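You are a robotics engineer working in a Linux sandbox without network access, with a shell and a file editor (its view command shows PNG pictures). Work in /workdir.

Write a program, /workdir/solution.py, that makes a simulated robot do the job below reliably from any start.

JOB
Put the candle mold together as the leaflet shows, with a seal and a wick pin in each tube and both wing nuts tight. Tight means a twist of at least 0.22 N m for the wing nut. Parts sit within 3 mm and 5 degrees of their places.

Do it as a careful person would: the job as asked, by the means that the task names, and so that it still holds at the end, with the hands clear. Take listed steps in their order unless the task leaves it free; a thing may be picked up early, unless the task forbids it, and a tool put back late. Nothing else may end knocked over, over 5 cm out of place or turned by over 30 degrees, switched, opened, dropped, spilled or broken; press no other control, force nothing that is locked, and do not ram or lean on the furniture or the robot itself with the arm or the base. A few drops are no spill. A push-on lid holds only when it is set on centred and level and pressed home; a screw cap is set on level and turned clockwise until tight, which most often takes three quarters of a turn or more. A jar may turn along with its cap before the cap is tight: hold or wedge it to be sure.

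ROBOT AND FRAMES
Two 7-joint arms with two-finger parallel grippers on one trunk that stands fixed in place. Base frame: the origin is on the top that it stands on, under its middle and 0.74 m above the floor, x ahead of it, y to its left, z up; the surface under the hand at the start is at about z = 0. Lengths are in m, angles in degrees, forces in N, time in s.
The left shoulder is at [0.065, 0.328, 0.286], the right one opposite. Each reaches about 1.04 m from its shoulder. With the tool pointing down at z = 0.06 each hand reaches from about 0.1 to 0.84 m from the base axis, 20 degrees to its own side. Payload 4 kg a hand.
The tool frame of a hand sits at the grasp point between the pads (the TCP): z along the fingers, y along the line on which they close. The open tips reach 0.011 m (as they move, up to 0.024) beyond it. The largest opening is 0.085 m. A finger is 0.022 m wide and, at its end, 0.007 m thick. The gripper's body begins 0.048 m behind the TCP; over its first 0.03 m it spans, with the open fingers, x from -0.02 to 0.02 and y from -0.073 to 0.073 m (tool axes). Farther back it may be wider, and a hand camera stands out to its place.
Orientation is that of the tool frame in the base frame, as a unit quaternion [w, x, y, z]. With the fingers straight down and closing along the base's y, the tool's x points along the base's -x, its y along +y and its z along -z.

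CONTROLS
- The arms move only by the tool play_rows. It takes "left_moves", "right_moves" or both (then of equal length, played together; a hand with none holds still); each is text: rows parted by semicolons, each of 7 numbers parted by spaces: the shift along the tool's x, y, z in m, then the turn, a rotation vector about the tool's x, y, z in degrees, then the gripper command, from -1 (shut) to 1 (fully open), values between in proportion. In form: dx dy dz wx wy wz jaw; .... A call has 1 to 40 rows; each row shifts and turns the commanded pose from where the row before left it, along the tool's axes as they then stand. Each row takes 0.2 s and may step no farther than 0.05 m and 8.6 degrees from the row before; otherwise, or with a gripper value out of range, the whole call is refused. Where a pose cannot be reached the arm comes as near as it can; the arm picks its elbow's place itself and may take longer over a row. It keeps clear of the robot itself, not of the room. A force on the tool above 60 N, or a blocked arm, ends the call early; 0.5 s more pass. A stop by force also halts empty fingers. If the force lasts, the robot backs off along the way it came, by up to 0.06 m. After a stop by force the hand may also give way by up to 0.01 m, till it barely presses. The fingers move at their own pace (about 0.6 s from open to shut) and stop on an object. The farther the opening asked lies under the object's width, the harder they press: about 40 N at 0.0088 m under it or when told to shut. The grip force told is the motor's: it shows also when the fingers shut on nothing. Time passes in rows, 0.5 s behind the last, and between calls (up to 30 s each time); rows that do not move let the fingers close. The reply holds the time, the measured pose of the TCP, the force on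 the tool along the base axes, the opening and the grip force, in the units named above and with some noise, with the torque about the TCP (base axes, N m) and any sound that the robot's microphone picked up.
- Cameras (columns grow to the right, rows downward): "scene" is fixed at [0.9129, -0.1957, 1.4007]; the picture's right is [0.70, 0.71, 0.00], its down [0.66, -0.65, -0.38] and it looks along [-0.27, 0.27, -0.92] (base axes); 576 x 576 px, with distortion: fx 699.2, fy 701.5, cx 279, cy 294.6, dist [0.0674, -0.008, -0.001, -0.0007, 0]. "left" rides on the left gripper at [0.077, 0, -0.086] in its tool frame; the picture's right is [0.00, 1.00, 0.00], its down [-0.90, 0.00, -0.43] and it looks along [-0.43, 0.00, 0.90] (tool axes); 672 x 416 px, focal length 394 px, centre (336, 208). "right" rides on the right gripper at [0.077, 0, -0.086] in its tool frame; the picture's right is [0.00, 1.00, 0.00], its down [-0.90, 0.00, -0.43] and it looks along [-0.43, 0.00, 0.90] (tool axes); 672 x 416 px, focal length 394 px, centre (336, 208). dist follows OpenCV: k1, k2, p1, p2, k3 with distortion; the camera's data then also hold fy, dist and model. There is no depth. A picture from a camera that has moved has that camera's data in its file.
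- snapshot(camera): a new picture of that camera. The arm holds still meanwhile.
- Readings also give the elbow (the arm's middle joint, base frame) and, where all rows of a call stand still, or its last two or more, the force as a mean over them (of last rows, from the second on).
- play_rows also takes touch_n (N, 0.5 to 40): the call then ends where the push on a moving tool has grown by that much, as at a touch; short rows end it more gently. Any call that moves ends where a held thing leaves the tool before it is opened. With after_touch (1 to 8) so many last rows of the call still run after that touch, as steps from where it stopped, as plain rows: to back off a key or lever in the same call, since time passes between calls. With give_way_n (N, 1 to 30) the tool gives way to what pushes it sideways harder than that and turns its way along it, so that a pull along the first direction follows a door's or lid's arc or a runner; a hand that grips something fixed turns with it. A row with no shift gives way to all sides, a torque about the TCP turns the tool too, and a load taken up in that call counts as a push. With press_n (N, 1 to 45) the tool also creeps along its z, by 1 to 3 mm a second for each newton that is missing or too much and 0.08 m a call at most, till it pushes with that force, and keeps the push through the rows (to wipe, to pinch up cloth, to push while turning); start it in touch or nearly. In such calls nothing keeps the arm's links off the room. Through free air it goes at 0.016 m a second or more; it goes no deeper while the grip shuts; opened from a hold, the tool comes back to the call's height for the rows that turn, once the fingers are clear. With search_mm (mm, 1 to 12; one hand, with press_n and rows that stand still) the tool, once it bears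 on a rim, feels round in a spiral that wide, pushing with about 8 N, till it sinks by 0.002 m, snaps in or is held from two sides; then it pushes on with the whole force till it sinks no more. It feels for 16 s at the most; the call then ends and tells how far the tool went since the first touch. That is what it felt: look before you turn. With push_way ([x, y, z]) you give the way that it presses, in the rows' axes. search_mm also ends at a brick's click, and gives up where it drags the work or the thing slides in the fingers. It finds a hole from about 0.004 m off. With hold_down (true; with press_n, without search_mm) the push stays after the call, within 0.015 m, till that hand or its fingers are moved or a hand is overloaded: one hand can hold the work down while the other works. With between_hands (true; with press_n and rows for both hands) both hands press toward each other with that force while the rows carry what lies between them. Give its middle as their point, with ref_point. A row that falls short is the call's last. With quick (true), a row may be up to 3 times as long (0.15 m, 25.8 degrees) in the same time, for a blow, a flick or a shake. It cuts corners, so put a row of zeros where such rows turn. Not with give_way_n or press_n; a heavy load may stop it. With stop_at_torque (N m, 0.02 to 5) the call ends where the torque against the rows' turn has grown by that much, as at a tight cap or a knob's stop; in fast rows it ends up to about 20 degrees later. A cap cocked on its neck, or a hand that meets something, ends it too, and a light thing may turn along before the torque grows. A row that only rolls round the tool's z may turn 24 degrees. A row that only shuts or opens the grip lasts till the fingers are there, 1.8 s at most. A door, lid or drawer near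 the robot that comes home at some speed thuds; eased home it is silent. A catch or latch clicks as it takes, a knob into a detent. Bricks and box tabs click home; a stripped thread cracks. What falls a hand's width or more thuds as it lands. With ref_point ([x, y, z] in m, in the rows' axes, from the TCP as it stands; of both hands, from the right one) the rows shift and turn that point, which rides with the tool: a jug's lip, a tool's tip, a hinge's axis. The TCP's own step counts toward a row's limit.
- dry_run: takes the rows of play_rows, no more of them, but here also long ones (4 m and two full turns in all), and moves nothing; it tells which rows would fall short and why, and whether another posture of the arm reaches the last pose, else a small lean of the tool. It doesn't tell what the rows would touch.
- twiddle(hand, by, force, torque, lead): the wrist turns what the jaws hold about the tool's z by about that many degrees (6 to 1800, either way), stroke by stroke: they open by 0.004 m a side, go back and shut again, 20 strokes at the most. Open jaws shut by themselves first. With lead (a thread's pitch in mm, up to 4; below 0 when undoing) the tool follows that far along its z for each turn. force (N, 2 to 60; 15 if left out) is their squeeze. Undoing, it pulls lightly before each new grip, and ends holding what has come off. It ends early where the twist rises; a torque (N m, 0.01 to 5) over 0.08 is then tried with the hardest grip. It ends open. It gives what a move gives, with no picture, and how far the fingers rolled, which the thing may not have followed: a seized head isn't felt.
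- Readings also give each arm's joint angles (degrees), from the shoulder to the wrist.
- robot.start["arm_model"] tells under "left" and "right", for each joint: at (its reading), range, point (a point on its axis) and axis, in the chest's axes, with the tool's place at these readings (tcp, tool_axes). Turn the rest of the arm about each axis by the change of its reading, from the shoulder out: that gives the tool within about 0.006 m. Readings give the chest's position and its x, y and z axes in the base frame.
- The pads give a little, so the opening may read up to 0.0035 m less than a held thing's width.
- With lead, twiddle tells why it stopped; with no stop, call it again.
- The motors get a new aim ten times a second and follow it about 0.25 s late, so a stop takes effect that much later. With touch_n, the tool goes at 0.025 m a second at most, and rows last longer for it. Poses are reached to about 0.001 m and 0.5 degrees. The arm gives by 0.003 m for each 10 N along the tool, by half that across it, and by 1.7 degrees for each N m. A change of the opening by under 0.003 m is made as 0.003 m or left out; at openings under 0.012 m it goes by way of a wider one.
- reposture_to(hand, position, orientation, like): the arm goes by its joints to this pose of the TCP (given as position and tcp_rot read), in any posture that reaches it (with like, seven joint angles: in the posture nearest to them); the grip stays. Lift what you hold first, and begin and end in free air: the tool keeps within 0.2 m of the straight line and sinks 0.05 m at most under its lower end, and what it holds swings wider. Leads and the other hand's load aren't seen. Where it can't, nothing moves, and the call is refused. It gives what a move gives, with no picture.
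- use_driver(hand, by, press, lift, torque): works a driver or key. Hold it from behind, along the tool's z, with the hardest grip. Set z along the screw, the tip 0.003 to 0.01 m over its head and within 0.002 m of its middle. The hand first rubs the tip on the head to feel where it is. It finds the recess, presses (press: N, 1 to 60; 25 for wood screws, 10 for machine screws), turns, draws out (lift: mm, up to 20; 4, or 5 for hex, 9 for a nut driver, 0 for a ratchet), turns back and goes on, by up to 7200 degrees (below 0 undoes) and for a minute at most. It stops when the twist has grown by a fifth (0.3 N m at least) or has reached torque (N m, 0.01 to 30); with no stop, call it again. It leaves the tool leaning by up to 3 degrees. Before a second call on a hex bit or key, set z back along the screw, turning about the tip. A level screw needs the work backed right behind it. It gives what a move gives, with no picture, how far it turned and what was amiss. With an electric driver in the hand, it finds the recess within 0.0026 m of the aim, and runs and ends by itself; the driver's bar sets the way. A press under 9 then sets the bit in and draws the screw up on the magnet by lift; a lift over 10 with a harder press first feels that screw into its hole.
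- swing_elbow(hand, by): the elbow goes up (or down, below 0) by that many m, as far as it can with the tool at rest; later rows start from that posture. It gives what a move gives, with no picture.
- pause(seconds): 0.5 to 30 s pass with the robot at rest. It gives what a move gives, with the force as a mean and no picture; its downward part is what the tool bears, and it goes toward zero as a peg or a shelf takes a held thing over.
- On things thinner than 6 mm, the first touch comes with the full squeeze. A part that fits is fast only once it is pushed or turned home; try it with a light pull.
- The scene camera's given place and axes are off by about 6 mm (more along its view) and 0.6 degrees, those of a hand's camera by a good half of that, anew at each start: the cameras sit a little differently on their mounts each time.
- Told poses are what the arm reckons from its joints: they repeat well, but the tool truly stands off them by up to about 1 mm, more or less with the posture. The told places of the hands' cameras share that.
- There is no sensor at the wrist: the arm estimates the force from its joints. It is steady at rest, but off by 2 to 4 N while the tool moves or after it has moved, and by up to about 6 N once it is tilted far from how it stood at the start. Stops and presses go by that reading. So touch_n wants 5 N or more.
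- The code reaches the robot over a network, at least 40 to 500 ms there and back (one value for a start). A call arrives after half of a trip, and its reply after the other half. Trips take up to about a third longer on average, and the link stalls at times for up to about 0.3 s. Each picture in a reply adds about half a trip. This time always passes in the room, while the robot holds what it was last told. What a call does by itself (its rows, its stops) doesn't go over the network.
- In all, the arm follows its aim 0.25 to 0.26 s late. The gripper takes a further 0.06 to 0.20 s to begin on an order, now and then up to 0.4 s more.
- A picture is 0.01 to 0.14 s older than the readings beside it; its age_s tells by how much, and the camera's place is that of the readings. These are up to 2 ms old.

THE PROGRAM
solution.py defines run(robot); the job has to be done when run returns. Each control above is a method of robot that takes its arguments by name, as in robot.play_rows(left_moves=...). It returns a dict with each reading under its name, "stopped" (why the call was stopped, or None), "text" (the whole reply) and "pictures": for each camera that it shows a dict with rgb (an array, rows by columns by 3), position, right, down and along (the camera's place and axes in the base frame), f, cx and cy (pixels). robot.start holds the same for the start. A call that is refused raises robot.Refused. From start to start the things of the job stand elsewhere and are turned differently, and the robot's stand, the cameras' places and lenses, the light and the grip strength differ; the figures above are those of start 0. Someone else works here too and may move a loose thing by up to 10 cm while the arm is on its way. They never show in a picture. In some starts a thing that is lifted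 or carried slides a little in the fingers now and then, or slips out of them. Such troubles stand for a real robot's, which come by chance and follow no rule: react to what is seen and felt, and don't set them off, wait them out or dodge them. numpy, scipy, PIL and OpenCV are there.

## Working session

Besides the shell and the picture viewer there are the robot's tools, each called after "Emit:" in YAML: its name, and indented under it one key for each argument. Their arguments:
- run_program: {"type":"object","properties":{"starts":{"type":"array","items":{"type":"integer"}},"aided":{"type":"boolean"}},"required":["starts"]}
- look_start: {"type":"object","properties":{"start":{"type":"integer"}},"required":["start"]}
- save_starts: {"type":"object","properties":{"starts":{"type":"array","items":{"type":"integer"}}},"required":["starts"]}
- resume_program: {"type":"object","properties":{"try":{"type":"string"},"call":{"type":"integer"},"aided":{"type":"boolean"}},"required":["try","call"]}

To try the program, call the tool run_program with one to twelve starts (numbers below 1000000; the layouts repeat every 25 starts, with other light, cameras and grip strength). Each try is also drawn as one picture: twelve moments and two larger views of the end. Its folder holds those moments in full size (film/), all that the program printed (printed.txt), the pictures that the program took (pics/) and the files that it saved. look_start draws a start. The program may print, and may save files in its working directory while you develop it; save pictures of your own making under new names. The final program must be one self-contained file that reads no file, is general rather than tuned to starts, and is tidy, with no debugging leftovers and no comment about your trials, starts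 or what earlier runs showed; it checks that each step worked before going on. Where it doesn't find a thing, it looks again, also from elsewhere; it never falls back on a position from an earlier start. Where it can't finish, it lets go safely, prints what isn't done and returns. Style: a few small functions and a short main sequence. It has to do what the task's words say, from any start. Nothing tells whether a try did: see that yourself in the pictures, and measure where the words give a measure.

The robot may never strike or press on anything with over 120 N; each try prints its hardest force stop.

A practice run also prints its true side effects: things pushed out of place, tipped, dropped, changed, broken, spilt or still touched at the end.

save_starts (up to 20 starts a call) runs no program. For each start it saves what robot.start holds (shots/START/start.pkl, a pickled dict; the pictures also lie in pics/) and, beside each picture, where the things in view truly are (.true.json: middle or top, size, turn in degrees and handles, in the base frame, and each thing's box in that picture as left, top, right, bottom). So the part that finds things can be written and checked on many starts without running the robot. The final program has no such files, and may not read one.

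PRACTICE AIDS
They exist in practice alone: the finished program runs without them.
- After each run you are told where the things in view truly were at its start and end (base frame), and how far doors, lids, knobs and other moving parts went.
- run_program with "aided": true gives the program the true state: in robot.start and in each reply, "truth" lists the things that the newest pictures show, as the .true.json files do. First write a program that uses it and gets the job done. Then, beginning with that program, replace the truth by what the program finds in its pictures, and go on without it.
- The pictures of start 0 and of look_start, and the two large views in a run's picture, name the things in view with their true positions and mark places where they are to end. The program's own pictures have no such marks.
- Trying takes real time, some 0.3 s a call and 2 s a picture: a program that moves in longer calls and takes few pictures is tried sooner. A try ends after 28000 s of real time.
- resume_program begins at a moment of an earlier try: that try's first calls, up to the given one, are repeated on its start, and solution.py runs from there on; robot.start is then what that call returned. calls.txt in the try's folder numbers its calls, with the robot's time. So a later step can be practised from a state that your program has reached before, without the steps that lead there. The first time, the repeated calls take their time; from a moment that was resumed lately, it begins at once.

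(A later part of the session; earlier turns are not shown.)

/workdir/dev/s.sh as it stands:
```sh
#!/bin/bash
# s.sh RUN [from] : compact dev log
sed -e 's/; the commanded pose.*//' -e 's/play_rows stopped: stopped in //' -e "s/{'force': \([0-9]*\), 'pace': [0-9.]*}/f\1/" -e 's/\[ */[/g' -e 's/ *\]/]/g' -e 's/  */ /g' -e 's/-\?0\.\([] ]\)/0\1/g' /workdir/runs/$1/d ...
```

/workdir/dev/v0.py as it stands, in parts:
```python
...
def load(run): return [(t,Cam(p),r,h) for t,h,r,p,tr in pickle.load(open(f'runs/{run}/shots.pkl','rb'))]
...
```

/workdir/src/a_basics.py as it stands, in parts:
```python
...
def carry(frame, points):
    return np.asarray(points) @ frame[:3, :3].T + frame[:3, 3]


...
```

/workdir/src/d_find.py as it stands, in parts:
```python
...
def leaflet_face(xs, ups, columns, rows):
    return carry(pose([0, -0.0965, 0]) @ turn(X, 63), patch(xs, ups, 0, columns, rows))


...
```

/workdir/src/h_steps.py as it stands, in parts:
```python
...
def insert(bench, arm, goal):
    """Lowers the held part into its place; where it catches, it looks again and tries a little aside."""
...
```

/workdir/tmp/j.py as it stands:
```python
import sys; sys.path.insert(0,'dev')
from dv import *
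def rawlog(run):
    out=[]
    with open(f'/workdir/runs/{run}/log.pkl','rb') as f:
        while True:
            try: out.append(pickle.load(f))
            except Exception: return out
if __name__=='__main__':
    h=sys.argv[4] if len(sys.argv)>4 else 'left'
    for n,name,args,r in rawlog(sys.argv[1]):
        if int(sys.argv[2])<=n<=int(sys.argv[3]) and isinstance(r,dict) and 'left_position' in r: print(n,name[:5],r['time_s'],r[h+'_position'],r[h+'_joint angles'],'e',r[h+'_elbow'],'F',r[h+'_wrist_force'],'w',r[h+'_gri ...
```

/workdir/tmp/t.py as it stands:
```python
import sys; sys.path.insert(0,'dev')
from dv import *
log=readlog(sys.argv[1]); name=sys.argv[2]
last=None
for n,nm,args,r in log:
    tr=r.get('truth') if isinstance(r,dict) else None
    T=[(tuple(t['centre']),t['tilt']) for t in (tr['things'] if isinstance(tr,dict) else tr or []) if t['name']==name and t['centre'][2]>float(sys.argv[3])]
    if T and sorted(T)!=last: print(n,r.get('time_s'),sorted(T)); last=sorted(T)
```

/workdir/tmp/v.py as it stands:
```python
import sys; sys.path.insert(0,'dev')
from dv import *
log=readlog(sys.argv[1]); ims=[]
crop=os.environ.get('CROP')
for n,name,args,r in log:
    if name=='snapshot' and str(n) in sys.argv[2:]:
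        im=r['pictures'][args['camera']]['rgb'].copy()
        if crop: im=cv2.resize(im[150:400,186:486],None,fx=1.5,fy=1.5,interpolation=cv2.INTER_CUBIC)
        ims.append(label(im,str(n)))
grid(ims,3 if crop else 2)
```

Emit:
resume_program:
  try: "020_start0"
  call: 449
  aided: true

```text
start 0: the program ran to its end; ended at 1477 s after 322 calls; force stops 0; side effects: mold nut0 is still touched; candle mold leaflet is still touched; picture: runs/022_start0/film.png
truly, at the start (base frame, m): mold tube middle [0.356, 0.04, 0.059], turned 52.0 degrees; rubber seal middle [0.437, -0.082, 0.018], turned 9.0 degrees; wick pin middle [0.424, -0.01, 0.077], turned 52.0 degrees; mold tube middle [0.226, -0.064, 0.059], turned -116.0 degrees; rubber seal middle [0.328, -0.023, 0.018], turned -26.0 degrees; wick pin middle [0.376, -0.076, 0.077], turned 52.0 degrees; mold tube middle [0.742, 0.578, 0.05], turned 23.0 degrees; rubber seal middle [0.751, 0.129, 0.009], turned -163.0 degrees; wick pin middle [0.686, 0.33, 0.077], turned 52.0 degrees; mold tube middle [0.738, 0.474, 0.059], turned -59.0 degrees; rubber seal middle [0.614, 0.523, 0.014], turned 70.0 degrees; wick pin middle [0.734, 0.392, 0.077], turned 52.0 degrees; pouring pan middle [0.602, 0.121, 0.025], turned 52.0 degrees; fiber washer middle [0.362, -0.148, 0.021], turned 52.0 degrees; fiber washer middle [0.803, 0.422, 0.021], turned 52.0 degrees; wing nut middle [0.287, -0.194, 0.007], turned 175.0 degrees
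truly, at the end (base frame, m): mold tube middle [0.494, 0.169, 0.076], turned 128.0 degrees; wick pin middle [0.493, 0.173, 0.091], turned 67.0 degrees; mold tube middle [0.459, 0.123, 0.076], turned -125.0 degrees; wick pin middle [0.459, 0.12, 0.091], turned 82.0 degrees; mold tube middle [0.564, 0.262, 0.076], turned 56.0 degrees; wick pin middle [0.526, 0.214, 0.091], turned 37.0 degrees; mold tube middle [0.529, 0.215, 0.076], turned -49.0 degrees; wick pin middle [0.563, 0.258, 0.091], turned 51.0 degrees; pouring pan middle [0.512, 0.192, 0.134], turned 52.0 degrees; fiber washer middle [0.362, -0.148, 0.021], turned 52.0 degrees; fiber washer middle [0.803, 0.422, 0.021], turned 52.0 degrees; wing nut middle [0.616, 0.109, 0.056], turned 151.0 degrees; wing nut middle [0.427, 0.083, 0.147], turned -152.0 degrees; candle mold board middle [0.535, 0.174, 0.02], turned 52.0 degrees; candle mold base middle [0.511, 0.192, 0.076], turned 52.0 degrees; candle mold leaflet middle [0.309, 0.298, 0.133], turned 50.0 degrees
Trying again: the fingers did not get hold of the wing nut.
Trying again: the fingers lost the wing nut.
Trying again: the left arm was stopped: stopped in row 4 (left hand): the held thing left the tool; the commanded pose is now the measured one.
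CRASH                                                                              ~~~~^^^^^^^^^^^^^^^^^^^^
  File "solution.py", line 1480, in persist
    back_off(bench)
    ~~~~~~~~^^^^^^^
  File "solution.py", line 1615, in limited
    if _G['troubles']>LIMIT: raise RuntimeError('too many troubles')
                             ^^^^^^^^^^^^^^^^^^^^^^^^^^^^^^^^^^^^^^^
RuntimeError: too many troubles
```

```bash
cd /workdir; ls runs | tail -3; dev/s.sh 022_start0
```

```text
021_start5
021_start9
022_start0
#449 811s ===== 24 new wing nut
#449 811s choose s-4/d5.5 wing nut DOWN98 l e5.2 (2.8/16 3.3/16) a98 lean 0>0 roll -28>-103 at [0.286 -0.194 0.007]
#450 819s travel SHORT d [4.4 -1.7 19.] r [0.2 0.4 -0.5] [53.4, 25.7, -13.8, 93.5, 8.4, 41.4, -33.7]
#453 823s inspect n2 [0.89, 0.93] 0.93 moved d [0 0 0] r [0 -0.2 0.6] err [-0.6 -0.1 -0.1] tilt 98.0/98
#456 834s inspect n1 [0.81, 0.81] 0.81 moved d [0.3 -0.1 0] r [0 0.6 0.2] err [-0.4 -0.1 -0.1] tilt 98.0/98
#459 839s feel f6 above 4.7 xy [0.5 -0.2] F [-1.4 1.5 2.1] touch
#461 842s grasp width 36.0 tool err d [0.3 -0.2 -0.5] r [0.1 0 -0.5]
#465 858s feel f6 above 1.5 xy [0.8 -0.6] F [-0.1 2.5 1.4] 
#467 860s set_down 
#471 867s inspect n2 [0.84, 0.85] 0.85 moved d [1.2 -0.6 0] r [0 1.3 13.7] err [-0.1 0.1 -0.4] tilt 97.8/98
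#471 867s choose s4/d4.3 wing nut DOWN29 l e2.8 (3.3/16 2.4/16) a90 lean 8>60 roll 78>80 at [0.65 0.148 0.016]
#474 876s inspect n1 [0.84, 0.89] 0.89 moved d [-0.6 0 0.2] r [0 0.8 -1.9] err [-0.5 0.1 -0.3] tilt 98.0/98
#477 882s feel f6 above 5.1 xy [0.3 -0.3] F [0.1 1.2 2.5] touch
#479 884s grasp TROUBLE the fingers did not get hold of the wing nut
#479 884s install TROUBLE the fingers did not get hold of the wing nut
#485 891s back_off 
#490 903s fit_in_place wing nut n2 0.06 d [-0.1 -0.1 8.6] err [-238.7 -60.9 137.] tilt 0.0/98
#518 940s recognise 14 views: seal 0 wick pin 0 tube 0 pan 0 washer 0 wing nut 2
#518 940s choose s0/d3.0 wing nut DOWN98 l e2.9 (2.7/16 3.2/16) a112 lean 1>15 roll -48>81 at [0.706 0.409 0.015]
#522 956s inspect n2 [0.76, 0.77] 0.77 moved d [0.2 0 -0.3] r [0.9 -0.1 2.2] err [40.7 264.8 -1.2] tilt 114.0/98
#522 956s choose s0/d3.0 wing nut DOWN98 l e2.8 (2.7/16 3.2/16) a112 lean 2>15 roll -48>82 at [0.706 0.409 0.015]
#525 966s inspect n1 [0.82, 0.81] 0.81 moved d [-0.5 0.2 0] r [0 1. 3.8] err [40 264.9 -1.2] tilt 114.0/98
#528 972s feel f6 above 6.5 xy [-0.2 0.4] F [0.2 0.8 1.3] touch
#530 975s grasp width 36.0 tool err d [-0.4 0.3 1.] r [0 0.2 0.1]
#534 990s feel f6 above 1.3 xy [0.6 -0.7] F [-0.5 -0.5 2.4] 
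#536 993s set_down 
#540 1000s inspect n2 [0.84, 0.83] 0.83 moved d [-1. 1.7 0] r [0 1.1 -9.8] err [-47.6 -33.6 -0.4] tilt 97.9/98
#543 1011s inspect n1 [0.76, 0.77] 0.77 moved d [-0.3 -0.3 0] r [-0.2 0.7 -0.1] err [-47.8 -33.9 -0.4] tilt 98.0/98
#546 1017s feel f6 above 4.3 xy [0.2 -0.2] F [0.5 2.9 1.5] touch
#548 1019s grasp width 36.0 tool err d [0.4 -0.4 -0.6] r [0.2 0 -0.4]
#552 1027s feel f6 above 1.1 xy [0.5 0.3] F [0.9 1.3 -0.8] 
#554 1029s set_down 
#558 1037s inspect n2 [0.2, 0.29, 0.7, 0.26, 0.25, 0.24] 0.24 moved d [-3.6 -6.8 -0.2] r [-4.9 0.3 -1.9] err [-50.1 -39.4 3.3] tilt 4.9/98
#558 1037s choose s0/d4.8 wing nut direct l e7.0 (3.6/16 3.4/16) a0 lean 5>0 roll -21>86 at [0.615 0.105 0.019]
#561 1045s inspect n1 [0.86, 0.86] 0.86 moved d [0.3 0.1 0.2] r [4.9 -0.2 -0.5] err [-50.5 -39.9 3.6] tilt 0.0/98
#564 1050s grasp width 4.0 tool err d [-0.4 -0.2 -0.9] r [0.1 0.1 -0.5]
#567 1057s check_load [0.27, 0.48] w 4.0 grip d [1.4 0.3 0.9] r [0 2.7 0] err [-239.4 -58.7 173.4] tilt 2.5/98
#569 1059s check_load [0.28, 0.44] w 4.0 grip d [-1.1 -0.1 2.5] r [0 -2.5 0] err [-238.8 -62.6 154.] tilt 2.6/98
#569 1059s offset_of_mold [0.1 -0.5 0] 0.95
#573 1064s feel f6 above 9.6 xy [0.2 -0.3] F [-1.5 2.2 2.6] touch
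#575 1075s feel f10 above -12.0 xy [0.2 1.] F [2.1 2.5 0.8] touch
#576 1076s start_thread True p [427.2 82.8 179.4] tilt 179.4>76 yaw -163.6
#581 1088s stroke 166 p [426.2 82.6 178.8] tilt 180.0>0 yaw -149.1 w 4.0 F [-1.9 0.8 0.9] T [-0.35, 0.16, 0.1]
#586 1100s stroke 180 p [426.6 82.7 178.4] tilt 179.7>169 yaw -149.1 w 4.0 F [-2.2 -1.2 1.3] T [0.13, 0.3, -0.04]
#591 1117s stroke 180 p [426.8 82.8 178.3] tilt 179.9>-165 yaw -149.0 w 4.0 F [0.2 0.9 -0.1] T [-0.13, 0.05, -0.11]
#596 1132s stroke 180 p [426.4 82.5 179.] tilt 179.7>151 yaw -148.9 w 4.0 F [-1.1 2. 1.9] T [0.12, 0.24, 0.05]
#601 1146s stroke 180 p [426.3 82.6 178.8] tilt 179.7>-101 yaw -149.0 w 4.0 F [0.6 -1.3 0.2] T [0.0, 0.49, 0.07]
#606 1160s stroke 180 p [426.8 82.8 179.] tilt 179.6>124 yaw -149.0 w 4.0 F [1.1 1.6 0.8] T [-0.22, 0.13, -0.2]
#611 1174s stroke 180 p [427.4 82.1 179.9] tilt 179.8>-165 yaw -149.5 w 0.0 F [0.3 -3.5 -0.8] T [0.06, 0.26, -0.07]
#615 1181s stroke TROUBLE the fingers lost the wing nut
#615 1181s install TROUBLE the fingers lost the wing nut
#621 1188s back_off 
#628 1209s fit_in_place wing nut n2 0.57 d [0 0.1 3.] err [-238.7 -60.8 131.4] tilt 0.0/98
#656 1246s recognise 14 views: seal 0 wick pin 0 tube 0 pan 0 washer 0 wing nut 1
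#656 1246s ===== 25 new wing nut
#656 1246s choose s0/d1.7 wing nut DOWN98 l e2.3 (3.6/16 3.2/16) a98 lean 1>11 roll 30>77 at [0.664 0.144 0.015]
#660 1258s inspect n2 [0.9, 0.9] 0.90 moved d [-0.1 0.3 0.3] r [-0.7 -0.3 -3.6] err [-0.6 0.5 -0.5] tilt 98.0/98
#660 1258s choose s4/d6.2 wing nut DOWN98R l e6.1 (3.5/16 3.5/16) a98 lean 0>14 roll -60>-13 at [0.664 0.145 0.016]
#663 1270s inspect n1 [0.8, 0.89] 0.89 moved d [0.3 -0.3 -0.2] r [-1.9 -0.6 3.2] err [-0.3 0.2 -0.3] tilt 96.0/98
#666 1275s grasp width 20.8 tool err d [0 0 0.4] r [0 -0.2 0.2]
#670 1289s feel f6 above 2.0 xy [0.7 -0.7] F [-0.6 0.3 3.4] 
#672 1291s set_down 
#676 1298s inspect n2 [0.93, 0.94] 0.94 moved d [3.9 1.2 -0.1] r [0 11.5 8.] err [-0.6 -0.1 -0.4] tilt 97.0/98
#676 1298s choose s0/d3.0 wing nut DOWN29 l e1.6 (3.1/16 2.5/16) a82 lean 15>53 roll -90>-88 at [0.635 0.131 0.016]
#679 1307s inspect n1 [0.78, 0.8] 0.80 moved d [0.8 -0.3 0.1] r [1.2 1.2 2.1] err [0 -0.3 -0.4] tilt 98.0/98
#682 1313s feel f6 above 6.1 xy [1.3 -0.2] F [1.6 1.3 1.4] touch
#684 1316s grasp width 36.0 tool err d [0.3 0 0.6] r [0.1 -0.1 0]
#688 1323s feel f6 above 2.0 xy [-0.3 0.2] F [-0.1 -1.3 3.2] 
#690 1326s set_down 
#694 1334s inspect n2 [0.93, 0.95] 0.95 moved d [-1.6 -5.8 0] r [0 0 5.] err [-0.5 0.3 -0.4] tilt 0.0/0
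#694 1334s choose s0/d4.8 wing nut direct l e7.3 (3.7/16 3.5/16) a0 lean 0>0 roll 16>55 at [0.634 0.125 0.02]
#697 1342s inspect n1 [0.76, 0.81] 0.81 moved d [-0.5 -0.3 0] r [0 0 -0.4] err [-1. 0 -0.4] tilt 0.0/0
#700 1347s grasp width 4.0 tool err d [0.6 0.3 0.2] r [-0.1 0.2 0.1]
 #701 row 4 (left hand): the held thing left the tool
#701 1348s install TROUBLE the left arm was stopped: stopped in row 4 (left hand): the held thing left the tool
#707 1354s back_off 
#711 1361s fit_in_place wing nut n2 0.02 d [-0.2 0.1 8.7] err [-35. 152.6 137.1] tilt 0.0/98
#739 1398s recognise 14 views: seal 0 wick pin 0 tube 0 pan 0 washer 0 wing nut 1
#739 1398s choose s0/d1.7 wing nut DOWN98 l e2.0 (3.5/16 3.1/16) a98 lean 2>11 roll -48>-98 at [0.63 0.149 0.016]
#743 1410s inspect n2 [0.89, 0.91] 0.91 moved d [0.1 -0.2 -0.3] r [-1.6 0.4 0.8] err [-0.2 0.3 -0.5] tilt 98.0/98
#743 1410s choose s0/d1.7 wing nut DOWN98 l e2.1 (3.6/16 3.1/16) a98 lean 0>12 roll -48>-97 at [0.63 0.149 0.016]
#746 1423s inspect n1 [0.86, 0.88] 0.88 moved d [0.1 0 0] r [-0.1 -0.3 -0.9] err [-0.1 0.2 -0.5] tilt 98.0/98
#749 1429s feel f6 above 1.5 xy [0.6 -0.9] F [-0.5 0.9 4.6] 
#751 1431s grasp width 36.0 tool err d [0.8 -1.2 -3.9] r [-0.1 -0.1 0.3]
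#755 1445s feel f6 above 5.2 xy [0.1 0.2] F [-0.4 1.2 2.9] touch
#757 1448s set_down 
#761 1455s inspect n2 [0.75, 0.92] 0.92 moved d [1.6 3.3 2.] r [15. -1.3 -0.9] err [0.1 0.3 -0.2] tilt 113.0/114
#761 1455s choose s7/d1.7 wing nut DOWN29 l e-2.2 (3.0/16 2.4/16) a90 lean 23>60 roll 79>82 at [0.619 0.112 0.015]
#764 1464s inspect n1 [0.72, 0.73] 0.73 moved d [-0.6 -0.9 0.2] r [-0.9 -1.8 -2.3] err [-0.8 -0.4 -0.2] tilt 114.0/114
#767 1469s feel f6 above 5.7 xy [0.1 0.1] F [0.6 1.9 1.1] touch
#769 1472s grasp width 36.0 tool err d [0.5 0.2 0.4] r [0 0 0.2]
 #771 row 12 (left hand): the arm was blocked (upper arm on something outside)
#771 1477s install TROUBLE the left arm was stopped: stopped in row 12 (left hand): the arm was blocked (upper arm on something outside)
Traceback (most recent call last):
 File "solution.py", line 1478, in persist
 return step(bench, *things)
 File "solution.py", line 1553, in new
 try: r=old(*a,**k)
 ~~~^^^^^^^^
 File "solution.py", line 1453, in install
 plan = take(bench, shape, goal)
 File "solution.py", line 1417, in take
 plan.arm.move(shifted(plan.end.frame @ inverse(plan.arm.grip), 0.015 * Z))
 ~~~~~~~~~~~~~^^^^^^^^^^^^^^^^^^^^^^^^^^^^^^^^^^^^^^^^^^^^^^^^^^^^^^^^^^^^^
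 File "solution.py", line 677, in move
 self.play(self.rows(goals, pace) + [STILL], **options)
 ~~~~~~~~~^^^^^^^^^^^^^^^^^^^^^^^^^^^^^^^^^^^^^^^^^^^^^
 File "solution.py", line 660, in play
 raise Trouble(f"the {self.side} arm was stopped: {self.stopped}")
<run_path>.Trouble: the left arm was stopped: stopped in row 12 (left hand): the arm was blocked (upper arm on something outside)

During handling of the above exception, another exception occurred:

Traceback (most recent call last):
 File "solution.py", line 1618, in run
 try: _run(robot)
 ~~~~^^^^^^^
 File "solution.py", line 1503, in run
 assemble(bench)
 ~~~~~~~~^^^^^^^
 File "solution.py", line 1491, in assemble
 persist(install, bench, shape, bench.base @ pose(place))
 ~~~~~~~^^^^^^^^^^^^^^^^^^^^^^^^^^^^^^^^^^^^^^^^^^^^^^^^^
 File "solution.py", line 1582, in pe
 _state(bench,_G['k'],step.__name__,getattr(things[0],'shape',things[0])); return oldp(step,bench,*things)
 ~~~~^^^^^^^^^^^^^^^^^^^^
 File "solution.py", line 1480, in persist
 back_off(bench)
 ~~~~~~~~^^^^^^^
 File "solution.py", line 1615, in limited
 if _G['troubles']>LIMIT: raise RuntimeError('too many troubles')
 ^^^^^^^^^^^^^^^^^^^^^^^^^^^^^^^^^^^^^^^
RuntimeError: too many troubles

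#771 1477s END cpu 40
#771 1477s ===== end
```

View /workdir/runs/022_start0/film.png

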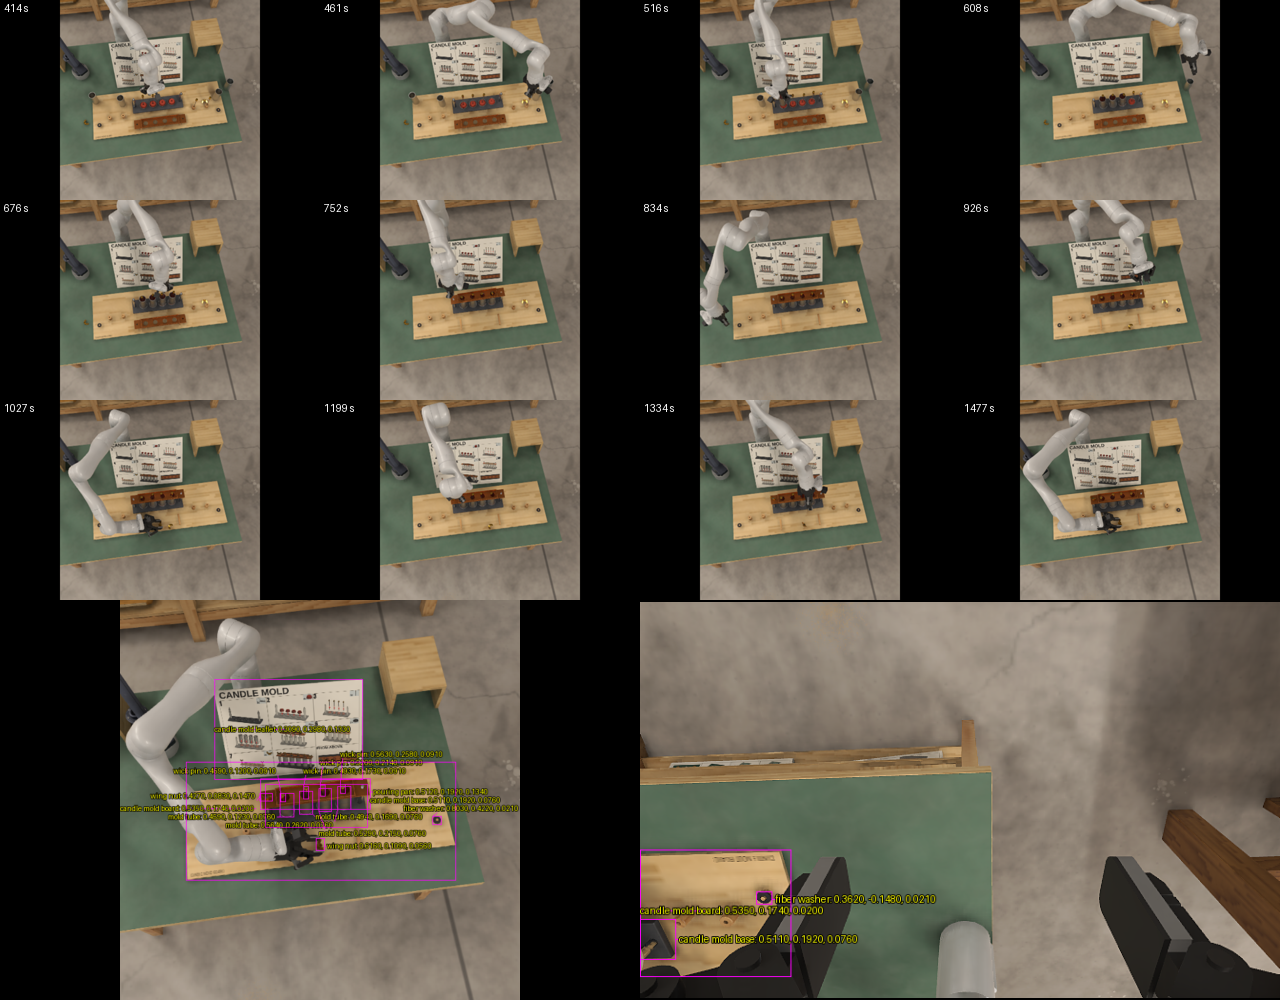

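```bash
cd /workdir && python tmp/t.py 020_start0 "fiber washer" 0 | tail -22 | cut -c1-200; echo; python tmp/t.py 022_start0 "fiber washer" 0 | head -8| cut -c1-200; grep -n snapshot runs/022_start0/calls.txt | awk '{print $1}' | tr '\n' ' ' | tail -c 900; CROP=1 python tmp/v.py 022_start0 474 488 490 567 569 626 628 697 711
```

```text
212 414.4 [((0.362, -0.148, 0.021), 0), ((0.803, 0.422, 0.021), 0)]
409 751.3 [((0.363, -0.148, 0.021), 1), ((0.803, 0.422, 0.021), 0)]
410 752.7 [((0.362, -0.148, 0.061), 1), ((0.803, 0.422, 0.021), 0)]
411 756.8 [((0.426, 0.084, 0.185), 1), ((0.803, 0.422, 0.021), 0)]
413 758.6 [((0.428, 0.084, 0.167), 1), ((0.803, 0.422, 0.021), 0)]
415 760.1 [((0.428, 0.084, 0.154), 1), ((0.803, 0.422, 0.021), 0)]
417 762.2 [((0.427, 0.084, 0.153), 1), ((0.803, 0.422, 0.021), 0)]
418 764.8 [((0.427, 0.083, 0.144), 1), ((0.803, 0.422, 0.021), 0)]
419 766.3 [((0.428, 0.085, 0.168), 1), ((0.803, 0.422, 0.021), 0)]
420 767.3 [((0.427, 0.084, 0.167), 1), ((0.803, 0.422, 0.021), 0)]
422 768.8 [((0.428, 0.084, 0.154), 1), ((0.803, 0.422, 0.021), 0)]
423 769.9 [((0.428, 0.084, 0.153), 1), ((0.803, 0.422, 0.021), 0)]
424 771.0 [((0.427, 0.084, 0.154), 1), ((0.803, 0.422, 0.021), 0)]
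425 775.0 [((0.427, 0.083, 0.134), 1), ((0.803, 0.422, 0.021), 0)]
426 776.2 [((0.427, 0.083, 0.132), 0), ((0.803, 0.422, 0.021), 0)]
439 803.2 [((0.427, 0.083, 0.132), 0), ((0.803, 0.424, 0.061), 1)]
440 806.3 [((0.427, 0.083, 0.132), 0), ((0.595, 0.302, 0.184), 1)]
442 808.1 [((0.427, 0.083, 0.132), 0), ((0.595, 0.302, 0.166), 1)]
444 809.6 [((0.427, 0.083, 0.132), 0), ((0.597, 0.302, 0.152), 1)]
445 810.7 [((0.427, 0.083, 0.132), 0), ((0.595, 0.303, 0.152), 1)]
446 814.5 [((0.427, 0.083, 0.132), 0), ((0.595, 0.302, 0.134), 1)]
447 816.0 [((0.427, 0.083, 0.132), 0), ((0.596, 0.302, 0.132), 0)]

449 811.2 [((0.362, -0.148, 0.021), 0), ((0.803, 0.422, 0.021), 0)]
574 1072.2 [((0.362, -0.148, 0.021), 0), ((0.803, 0.421, 0.021), 0)]
581 1087.8 [((0.362, -0.148, 0.021), 0), ((0.803, 0.422, 0.021), 0)]
337 339:339 346:346 348:348 350:350 352:352 354:354 359:359 361:361 363:363 368:368 370:370 372:372 377:377 379:379 381:381 384:384 390:390 392:392 399:399 401:401 403:403 406:406 412:412 414:414 421:421 428:428 430:430 432:432 435:435 441:441 443:443 449:449 451:451 453:453 456:456 469:469 471:471 474:474 487:487 490:490 492:492 494:494 496:496 498:498 500:500 502:502 504:504 506:506 508:508 510:510 512:512 514:514 516:516 518:518 520:520 522:522 525:525 538:538 540:540 543:543 556:556 558:558 561:561 567:567 569:569 625:625 628:628 630:630 632:632 634:634 636:636 638:638 640:640 642:642 644:644 646:646 648:648 650:650 652:652 654:654 656:656 658:658 660:660 663:663 674:674 676:676 679:679 692:692 694:694 697:697 709:709 711:711 713:713 715:715 717:717 719:719 721:721 723:723 725:725 727:727 729:729 731:731 733:733 735:735 737:737 739:739 741:741 743:743 746:746 759:759 761:761 764:764 
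```

View /workdir/tmp/o.png

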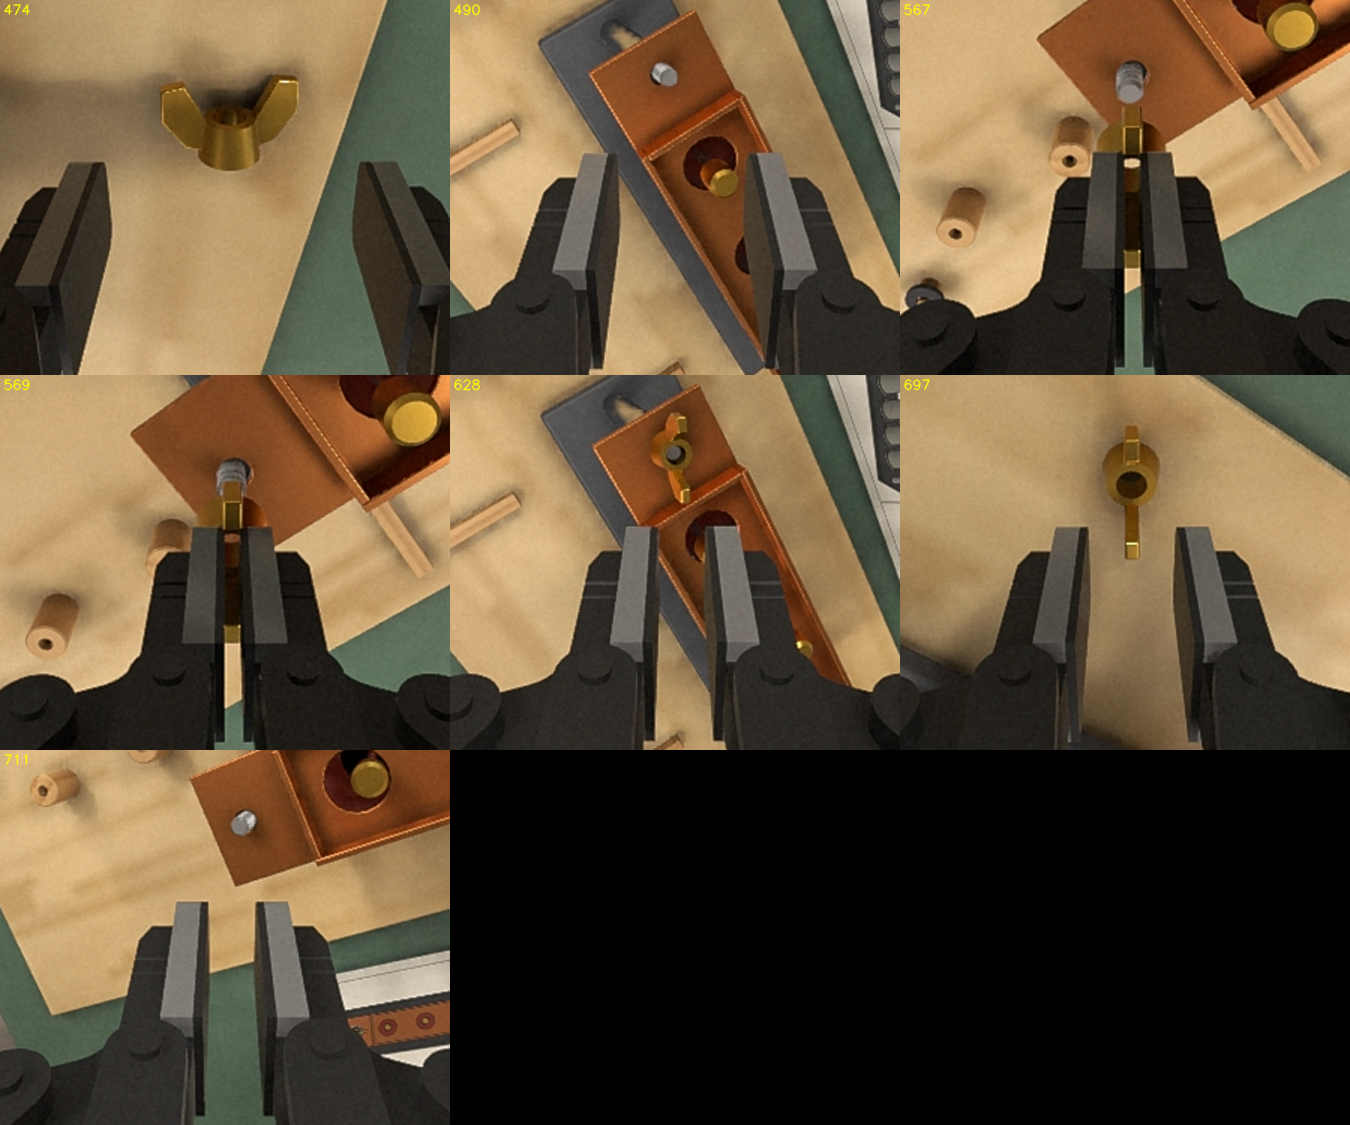

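```bash
cd /workdir && python tmp/j.py 022_start0 471 480 | cut -c1-200; echo; python tmp/j.py 022_start0 541 554| cut -c1-200; echo; python tmp/j.py 022_start0 699 702| cut -c1-200; echo; python tmp/j.py 022_start0 761 771| cut -c1-200; python tmp/t.py 022_start0 "wing nut" 0 | awk '($1>=476&&$1<=482)||($1>=698&&$1<=704)'; python - <<'E'
import sys; sys.path.insert(0,'dev'); sys.path.insert(0,'tmp')
from dv import *
st=pickle.load(open('runs/020_start0/state_449.pkl','rb')); print(st['leaflet']); print(carry(st['leaflet'],leaflet_face((-210,210),(0,297),2,2)))
from j import rawlog
for n,name,a,r in rawlog('022_start0'):
    if n in (701,479): print(r['text'][:900])
print(json.dumps(pickle.load(open('shots/0/start.pkl','rb'))['arm_model']['left']))
E
```

```text
472 play_ 869.5 [0.6524, 0.1517, 0.2061] [14.8, 49.1, 5.3, 49.8, -11.7, 83.8, -71.2] e [0.3691, 0.254, 0.561] F [1.7, 0.7, 1.3] w 0.0527
473 play_ 875.9 [0.6526, 0.1525, 0.0688] [15.1, 56.0, 5.0, 61.6, -12.5, 65.1, -68.2] e [0.3983, 0.2439, 0.5211] F [1.1, 1.4, 0.2] w 0.0525
475 play_ 877.2 [0.6507, 0.1518, 0.0649] [14.4, 54.8, 4.1, 65.2, -13.4, 61.1, -66.8] e [0.3951, 0.2502, 0.5278] F [1.2, 0.8, 1.3] w 0.0527
476 play_ 879.2 [0.6512, 0.1518, 0.033] [14.2, 57.5, 3.7, 65.8, -13.5, 58.0, -65.2] e [0.4059, 0.2478, 0.5111] F [1.6, 1.0, 2.4] w 0.0527
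477 play_ 881.6 [0.6513, 0.1518, 0.0316] [14.3, 57.6, 3.9, 65.8, -13.6, 57.9, -65.7] e [0.406, 0.2472, 0.5109] F [0.1, 1.2, 2.5] w 0.0527
478 play_ 882.7 [0.6515, 0.1519, 0.0344] [14.3, 57.3, 3.8, 65.9, -13.7, 57.9, -65.6] e [0.405, 0.2481, 0.513] F [1.2, 1.1, 1.1] w 0.0527
479 play_ 883.9 [0.6546, 0.1521, 0.0409] [14.1, 56.8, 3.8, 65.7, -13.7, 58.1, -65.6] e [0.4031, 0.249, 0.516] F [0.5, 3.3, 8.0] w 0.018
480 play_ 884.8 [0.6545, 0.1521, 0.0409] [14.1, 56.8, 3.8, 65.7, -13.8, 58.1, -65.5] e [0.403, 0.2501, 0.516] F [0.3, 3.2, 7.9] w 0.018

541 play_ 1004.7 [0.6196, 0.1137, 0.2055] [20.5, 45.7, 8.3, 56.8, -14.0, 80.3, -71.1] e [0.3451, 0.229, 0.5791] F [1.0, 2.1, 0.2] w 0.0515
542 play_ 1011.0 [0.6203, 0.1143, 0.0691] [20.6, 53.4, 7.4, 67.6, -15.2, 62.0, -67.7] e [0.3779, 0.216, 0.536] F [0.1, 0.8, 0.7] w 0.0515
544 play_ 1012.3 [0.6197, 0.1138, 0.064] [20.1, 53.6, 6.8, 68.1, -15.5, 61.1, -66.3] e [0.381, 0.218, 0.5348] F [-1.3, 1.8, -0.6] w 0.0515
545 play_ 1014.4 [0.619, 0.1137, 0.0335] [20.2, 56.3, 6.6, 68.6, -15.8, 58.3, -65.8] e [0.3911, 0.2139, 0.519] F [0.5, 1.8, 0.2] w 0.0515
546 play_ 1016.6 [0.6195, 0.1135, 0.0309] [20.2, 56.5, 6.8, 68.7, -15.9, 58.0, -66.2] e [0.391, 0.214, 0.5171] F [0.5, 2.9, 1.5] w 0.052
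547 play_ 1017.7 [0.6196, 0.1134, 0.033] [20.2, 56.3, 6.7, 68.7, -15.9, 58.1, -66.2] e [0.3911, 0.2138, 0.519] F [1.2, 2.8, 0.7] w 0.0515
548 play_ 1019.4 [0.6197, 0.1133, 0.0334] [20.3, 56.4, 6.8, 68.5, -15.9, 58.5, -66.3] e [0.3908, 0.214, 0.5179] F [1.2, 2.4, 0.9] w 0.036
549 play_ 1020.7 [0.6199, 0.1137, 0.0482] [20.3, 55.2, 7.0, 68.0, -15.7, 60.0, -66.7] e [0.386, 0.2149, 0.526] F [1.9, 1.6, 1.6] w 0.036
550 play_ 1023.3 [0.6104, 0.0966, 0.0495] [67.9, 77.4, 45.8, 65.3, 14.0, 64.6, -114.1] e [0.2221, -0.049, 0.373] F [1.5, 0.8, -1.3] w 0.036
551 play_ 1024.4 [0.6098, 0.0966, 0.0448] [67.5, 77.7, 45.4, 64.5, 13.6, 65.2, -113.8] e [0.2251, -0.0481, 0.3711] F [1.2, 2.0, -1.2] w 0.036
552 play_ 1026.6 [0.6106, 0.0976, 0.0329] [67.4, 79.0, 45.4, 64.3, 13.3, 64.4, -115.0] e [0.2262, -0.0491, 0.3621] F [0.9, 1.3, -0.8] w 0.036
553 play_ 1027.7 [0.6102, 0.0979, 0.032] [67.4, 78.9, 45.3, 64.5, 13.3, 64.2, -114.9] e [0.2262, -0.0491, 0.3621] F [0.8, -0.4, 0.1] w 0.0525
554 play_ 1029.1 [0.6095, 0.0982, 0.0694] [68.0, 75.2, 46.2, 66.1, 14.2, 65.4, -112.7] e [0.2192, -0.046, 0.389] F [0.9, 1.2, -1.6] w 0.0525

699 play_ 1345.5 [0.6336, 0.1253, 0.0455] [24.7, 55.1, 10.8, 68.5, -10.5, 57.1, -8.7] e [0.3759, 0.1901, 0.5261] F [0.6, 1.2, 0.4] w 0.0185
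700 play_ 1346.7 [0.6336, 0.1253, 0.0456] [24.7, 55.1, 10.8, 68.5, -10.5, 57.1, -8.7] e [0.3759, 0.1901, 0.5261] F [0.6, 1.5, 0.1] w 0.004
701 play_ 1348.2 [0.6335, 0.1251, 0.0856] [24.8, 52.0, 11.1, 66.9, -9.9, 61.7, -9.2] e [0.364, 0.1958, 0.5438] F [0.3, 0.0, -0.9] w 0.0
702 play_ 1349.1 [0.6334, 0.1251, 0.0854] [24.8, 52.1, 11.1, 66.9, -9.9, 61.7, -9.2] e [0.364, 0.1958, 0.5438] F [0.4, -0.2, -0.7] w 0.0

762 play_ 1457.5 [0.6235, 0.1183, 0.207] [15.8, 51.5, 16.5, 49.7, -33.3, 91.9, -60.1] e [0.3799, 0.2449, 0.5461] F [1.3, -0.7, -0.3] w 0.0525
763 play_ 1463.9 [0.6235, 0.1182, 0.0706] [16.1, 58.7, 14.8, 60.4, -34.7, 75.1, -53.0] e [0.4079, 0.2349, 0.5029] F [1.5, -1.0, 0.9] w 0.0525
765 play_ 1465.2 [0.6215, 0.1175, 0.0651] [15.1, 57.7, 13.7, 64.7, -36.9, 71.1, -51.3] e [0.4051, 0.243, 0.51] F [2.8, 1.5, 0.0] w 0.0525
766 play_ 1467.2 [0.6219, 0.119, 0.0346] [15.6, 60.5, 14.9, 64.7, -38.5, 69.5, -49.6] e [0.4149, 0.237, 0.491] F [1.3, 1.9, -0.1] w 0.0525
767 play_ 1469.3 [0.6215, 0.1184, 0.0331] [15.6, 60.7, 14.9, 64.6, -38.5, 69.4, -49.7] e [0.4162, 0.236, 0.49] F [0.6, 1.9, 1.1] w 0.0525
768 play_ 1470.4 [0.6218, 0.1185, 0.0352] [15.6, 60.4, 14.8, 64.7, -38.5, 69.4, -49.7] e [0.4148, 0.2371, 0.492] F [0.7, 1.9, -0.2] w 0.0525
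769 play_ 1471.6 [0.6219, 0.1185, 0.0354] [15.6, 60.4, 14.8, 64.7, -38.5, 69.5, -49.7] e [0.4148, 0.2371, 0.492] F [0.6, 2.0, -0.1] w 0.036
770 play_ 1472.9 [0.6218, 0.1188, 0.0502] [15.7, 59.2, 15.0, 64.4, -38.0, 70.8, -50.4] e [0.41, 0.2381, 0.5] F [1.8, 2.5, -0.9] w 0.036
771 play_ 1476.8 [0.606, 0.0924, 0.066] [72.5, 78.5, 58.3, 67.9, -1.4, 62.6, -102.9] e [0.1921, -0.062, 0.3641] F [1.1, 1.4, 0.6] w 0.036
479 883.9 [((0.655, 0.143, 0.02), 76)]
480 884.8 [((0.655, 0.142, 0.02), 76)]
481 886.9 [((0.662, 0.137, 0.02), 75)]
482 888.4 [((0.665, 0.144, 0.016), 98)]
700 1346.7 [((0.634, 0.125, 0.02), 1)]
701 1348.2 [((0.63, 0.149, 0.016), 98)]
[[ 0.5968 -0.8024  0.      0.3115]
 [ 0.8024  0.5968  0.      0.3218]
 [ 0.      0.      1.     -0.0003]
 [ 0.      0.      0.      1.    ]]
[[ 0.2636  0.0957 -0.0003]
 [ 0.1554  0.1762  0.2643]
 [ 0.5142  0.4327 -0.0003]
 [ 0.4061  0.5132  0.2643]]
time_s: 883.9
left_position: [0.6546, 0.1521, 0.0409]
left_tcp_rot: [0.056, 0.86, 0.505, -0.048]
left_wrist_force: [0.5, 3.3, 8.0]
left_mean force: [0.44, 2.67, 5.82]
left_torque: [-0.63, -0.02, 0.07]
left_gripper_width: 0.018
left_grasp_force: 40.0
left_joint angles: [14.1, 56.8, 3.8, 65.7, -13.7, 58.1, -65.6]
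left_elbow: [0.4031, 0.249, 0.516]
right_position: [0.4058, -0.6189, 0.4201]
right_tcp_rot: [-0.002, 0.94, -0.34, 0.001]
right_wrist_force: [0.3, 0.7, 0.7]
right_mean force: [0.32, 0.65, 0.72]
right_torque: [-0.14, 0.03, 0.11]
right_gripper_width: 0.0853
right_grasp_force: 0.2
right_joint angles: [-39.2, 19.3, 1.6, 62.1, -0.7, 98.5, 0.8]
right_elbow: [0.1648, -0.4221, 0.683]
left joints allow a turn about the tool's z of: [280.0, -130.0]
chest position: [0.0001, -0.0, 0.2858]
chest axes: [[1.0, 0.0, 0.0002], [0.0, 1.0, 0.0], [-0.0002, 0.0, 1.0]]
time_s: 1348.2
left_position: [0.6335, 0.1251, 0.0856]
left_tcp_rot: [0.001, 0.999, -0.036, 0.002]
left_wrist_force: [0.3, 0.0, -0.9]
left_torque: [-0.08, 0.26, 0.03]
left_gripper_width: 0.0
left_grasp_force: 32.2
left_joint angles: [24.8, 52.0, 11.1, 66.9, -9.9, 61.7, -9.2]
left_elbow: [0.364, 0.1958, 0.5438]
right_position: [0.4059, -0.619, 0.42]
right_tcp_rot: [-0.002, 0.94, -0.34, 0.001]
right_wrist_force: [-1.0, -0.3, 2.5]
right_torque: [0.0, -0.07, 0.13]
right_gripper_width: 0.0853
right_grasp_force: 0.1
right_joint angles: [-39.0, 19.3, 1.9, 62.1, -0.8, 98.5, 0.9]
right_elbow: [0.1648, -0.4221, 0.683]
left joints allow a turn about the tool's z of: [220.0, -190.0]
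chest position: [0.0001, -0.0, 0.2858]
chest axes: [[1.0, 0.0, 0.0], [0.0, 1.0, 0.0], [0.0, 0.0, 1.0]]
hardest press of base, trunk or arm so far: 36 N
stopped in row 4 (left hand): the held thing left the tool; the comm
{"at": [114.6, -39.21, 73.83, 95.6, 37.62, 95.67, 139.3], "range": [[-175.0, 175.0], [-126.0, 126.0], [-175.0, 175.0], [2.0, 145.0], [-175.0, 175.0], [-117.0, 117.0], [-175.0, 175.0]], "point": [[0.06, 0.33, -0.1283], [0.0649, 0.3278, 0.0], [0.1261, 0.446, 0.163], [0.1778, 0.5634, 0.3299], [0.3314, 0.4245, 0.3545], [0.4112, 0.3556, 0.3651], [0.4112, 0.3554, 0.1976]], "axis": [[0.0, 0.0, -1.0], [0.9092, -0.4163, 0.0], [0.2632, 0.5748, 0.7748], [0.5629, 0.5607, -0.6072], [0.7541, -0.6492, 0.0996], [0.6524, 0.7578, 0.0001], [0.0007, -0.0004, -1.0]], "slides": [false, false, false, false, false, false, false], "tcp": [0.4113, 0.3554, 0.0556], "tool_axes": [[-1.0, 0.0004, -0.0007], [0.0004, 1.0, -0.0004], [0.0007, -0.0004, -1.0]]}
```

```bash
cd /workdir && cat dev/x3.py; ls dev; python tmp/j.py 022_start0 562 581 | cut -c1-200 | sed 's/e \[[^]]*\]//'
```

```text
def assemble(bench):
    R=_G['robot']
    def watch(arm,tag,n=5):
        g0=arm.grip; out=[]
        for k in range(n):
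            v=arm.look(); f,s=locate([v],NUT,arm.pose@arm.grip,2,6,8); arm.grip=inverse(arm.pose)@f
            out.append('%s%s'%(np.round((arm.grip-g0)[:3,3]*1000,1),np.round(rotation_between(g0,arm.grip)).astype(int)))
            try: arm.play([np.array([0,d,0,0,0,0]) for d in [.004,.004,-.004,-.004]*6]+[STILL])
            except Trouble: out.append('LOST'); break
        log(_t(),'WATCH',tag,' '.join(out))
        if out[-1]=='LOST': raise Trouble('lost')
    for nut in bench.having(NUT,False):
        for lo,hi,sq in ((0,20,33.5),(0,20,0),(30,50,33.5),(30,50,0)):
            try:
                views=bench.close_views(nut.middle)
                F=sightings(views,NUT,pose([*nut.middle[:2],0]),(.04,.04),bench.floor(NUT),bench.sockets())
                if not F: log('no sighting'); break
                nut.frame=F[0]; hold=across_wings(nut.frame); hold.squeeze=sq; ground=bench.ground(without=nut); best=None
                for arm in bench.arms:
                    for cost,grip in hold.grips():
                        cost-=angle_between(grip[:3,2],-Z)/15
                        for st in stances(arm,alike(NUT,nut.frame),hold,grip,ground):
                            if lo<=angle_between((st.frame@grip)[:3,2],-Z)<=hi and (lo==0 or angle_between(grip[:3,2],-Z)<85) and (not best or st.ease-cost>best.ease): best=Plan(st.ease-cost,arm,nut,hold,grip,st,st)
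                    if best: break
                if not best: log('no plan',lo); continue
                log(_plan((best,False),None),'spin %.0f tilt %.0f'%(hold.spins[0],angle_between(nut.frame[:3,2],Z)))
                grasp(bench,best); arm=best.arm; arm.lift(.015); watch(arm,(lo,sq)); set_down(arm,best.start)
            except Trouble as e:
                log('T',e)
                for arm in bench.arms:
                    arm.load=None
                    if arm.pose[2,3]<.2: arm.lift(.04)
dv.py
ed.py
fake.py
h.py
mk.sh
p.sh
s.sh
truthB.py
v0.py
w.py
x0.py
x1.py
x2.py
x3.py
562 play_ 1046.4 [0.6147, 0.1036, 0.0757] [18.1, 52.1, -7.8, 69.1, 6.7, 59.3, 17.7]  F [1.7, 1.3, 1.5] w 0.0185
563 play_ 1048.5 [0.6142, 0.1038, 0.0448] [18.6, 54.3, -7.2, 70.7, 7.1, 55.3, 16.7]  F [0.4, 1.6, 0.0] w 0.0185
564 play_ 1049.7 [0.6141, 0.1039, 0.0445] [18.6, 54.3, -7.0, 70.7, 7.0, 55.3, 16.3]  F [0.1, 1.5, -0.5] w 0.004
565 play_ 1051.2 [0.6143, 0.1042, 0.0846] [18.5, 51.2, -7.4, 69.1, 6.7, 60.0, 16.6]  F [-0.4, 1.2, -0.4] w 0.004
566 play_ 1056.9 [0.4264, 0.0832, 0.2151] [52.4, 24.2, 26.5, 95.6, -11.6, 63.2, -128.9]  F [2.1, 1.4, -1.7] w 0.004
568 play_ 1058.9 [0.4277, 0.0799, 0.1983] [53.2, 27.1, 26.5, 94.7, -11.0, 63.3, -130.2]  F [0.1, -0.8, 0.3] w 0.004
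570 play_ 1060.4 [0.427, 0.0823, 0.1876] [52.0, 26.1, 25.9, 98.3, -12.8, 58.5, -128.5]  F [-0.1, -0.3, 0.8] w 0.004
571 play_ 1061.5 [0.4272, 0.0823, 0.1862] [51.4, 26.3, 25.6, 98.3, -13.2, 58.5, -127.4]  F [0.4, 0.4, 1.4] w 0.004
572 play_ 1062.5 [0.4268, 0.0813, 0.186] [52.0, 26.6, 25.8, 97.9, -12.7, 59.0, -128.3]  F [0.6, 0.7, 0.7] w 0.004
573 play_ 1064.4 [0.427, 0.0818, 0.1803] [51.9, 27.0, 25.6, 98.4, -12.9, 58.1, -128.0]  F [-1.5, 2.2, 2.6] w 0.004
574 play_ 1072.2 [0.4272, 0.0828, 0.1794] [6.2, 32.6, -42.6, 97.0, 25.2, 60.6, 106.5]  F [2.7, 4.5, 5.4] w 0.004
575 play_ 1074.7 [0.4272, 0.0828, 0.1794] [6.2, 32.6, -42.6, 97.1, 25.2, 60.6, 106.5]  F [2.1, 2.5, 0.8] w 0.004
576 play_ 1075.7 [0.4272, 0.0828, 0.1794] [6.3, 32.5, -42.5, 97.1, 25.2, 60.6, 106.4]  F [3.3, 3.7, 0.9] w 0.004
577 play_ 1076.9 [0.4269, 0.0809, 0.1794] [6.1, 32.7, -42.8, 96.9, 24.9, 60.6, 106.6]  F [1.2, 2.5, 1.5] w 0.0428
578 play_ 1080.2 [0.4266, 0.0807, 0.1793] [80.8, 57.0, 92.9, 99.6, -56.5, 87.1, 2.0]  F [0.3, 0.4, 0.3] w 0.0428
579 play_ 1081.3 [0.4272, 0.0833, 0.1794] [80.3, 56.4, 92.6, 100.2, -56.7, 86.8, 2.9]  F [1.5, -1.1, -0.6] w 0.0428
580 play_ 1082.7 [0.4273, 0.083, 0.1794] [80.3, 56.4, 92.6, 100.2, -56.7, 86.8, 2.9]  F [2.2, -2.2, -0.7] w 0.004
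581 play_ 1087.8 [0.4262, 0.0826, 0.1788] [70.1, 33.6, 55.6, 100.0, -30.8, 63.2, 144.8]  F [-1.9, 0.8, 0.9] w 0.004
```

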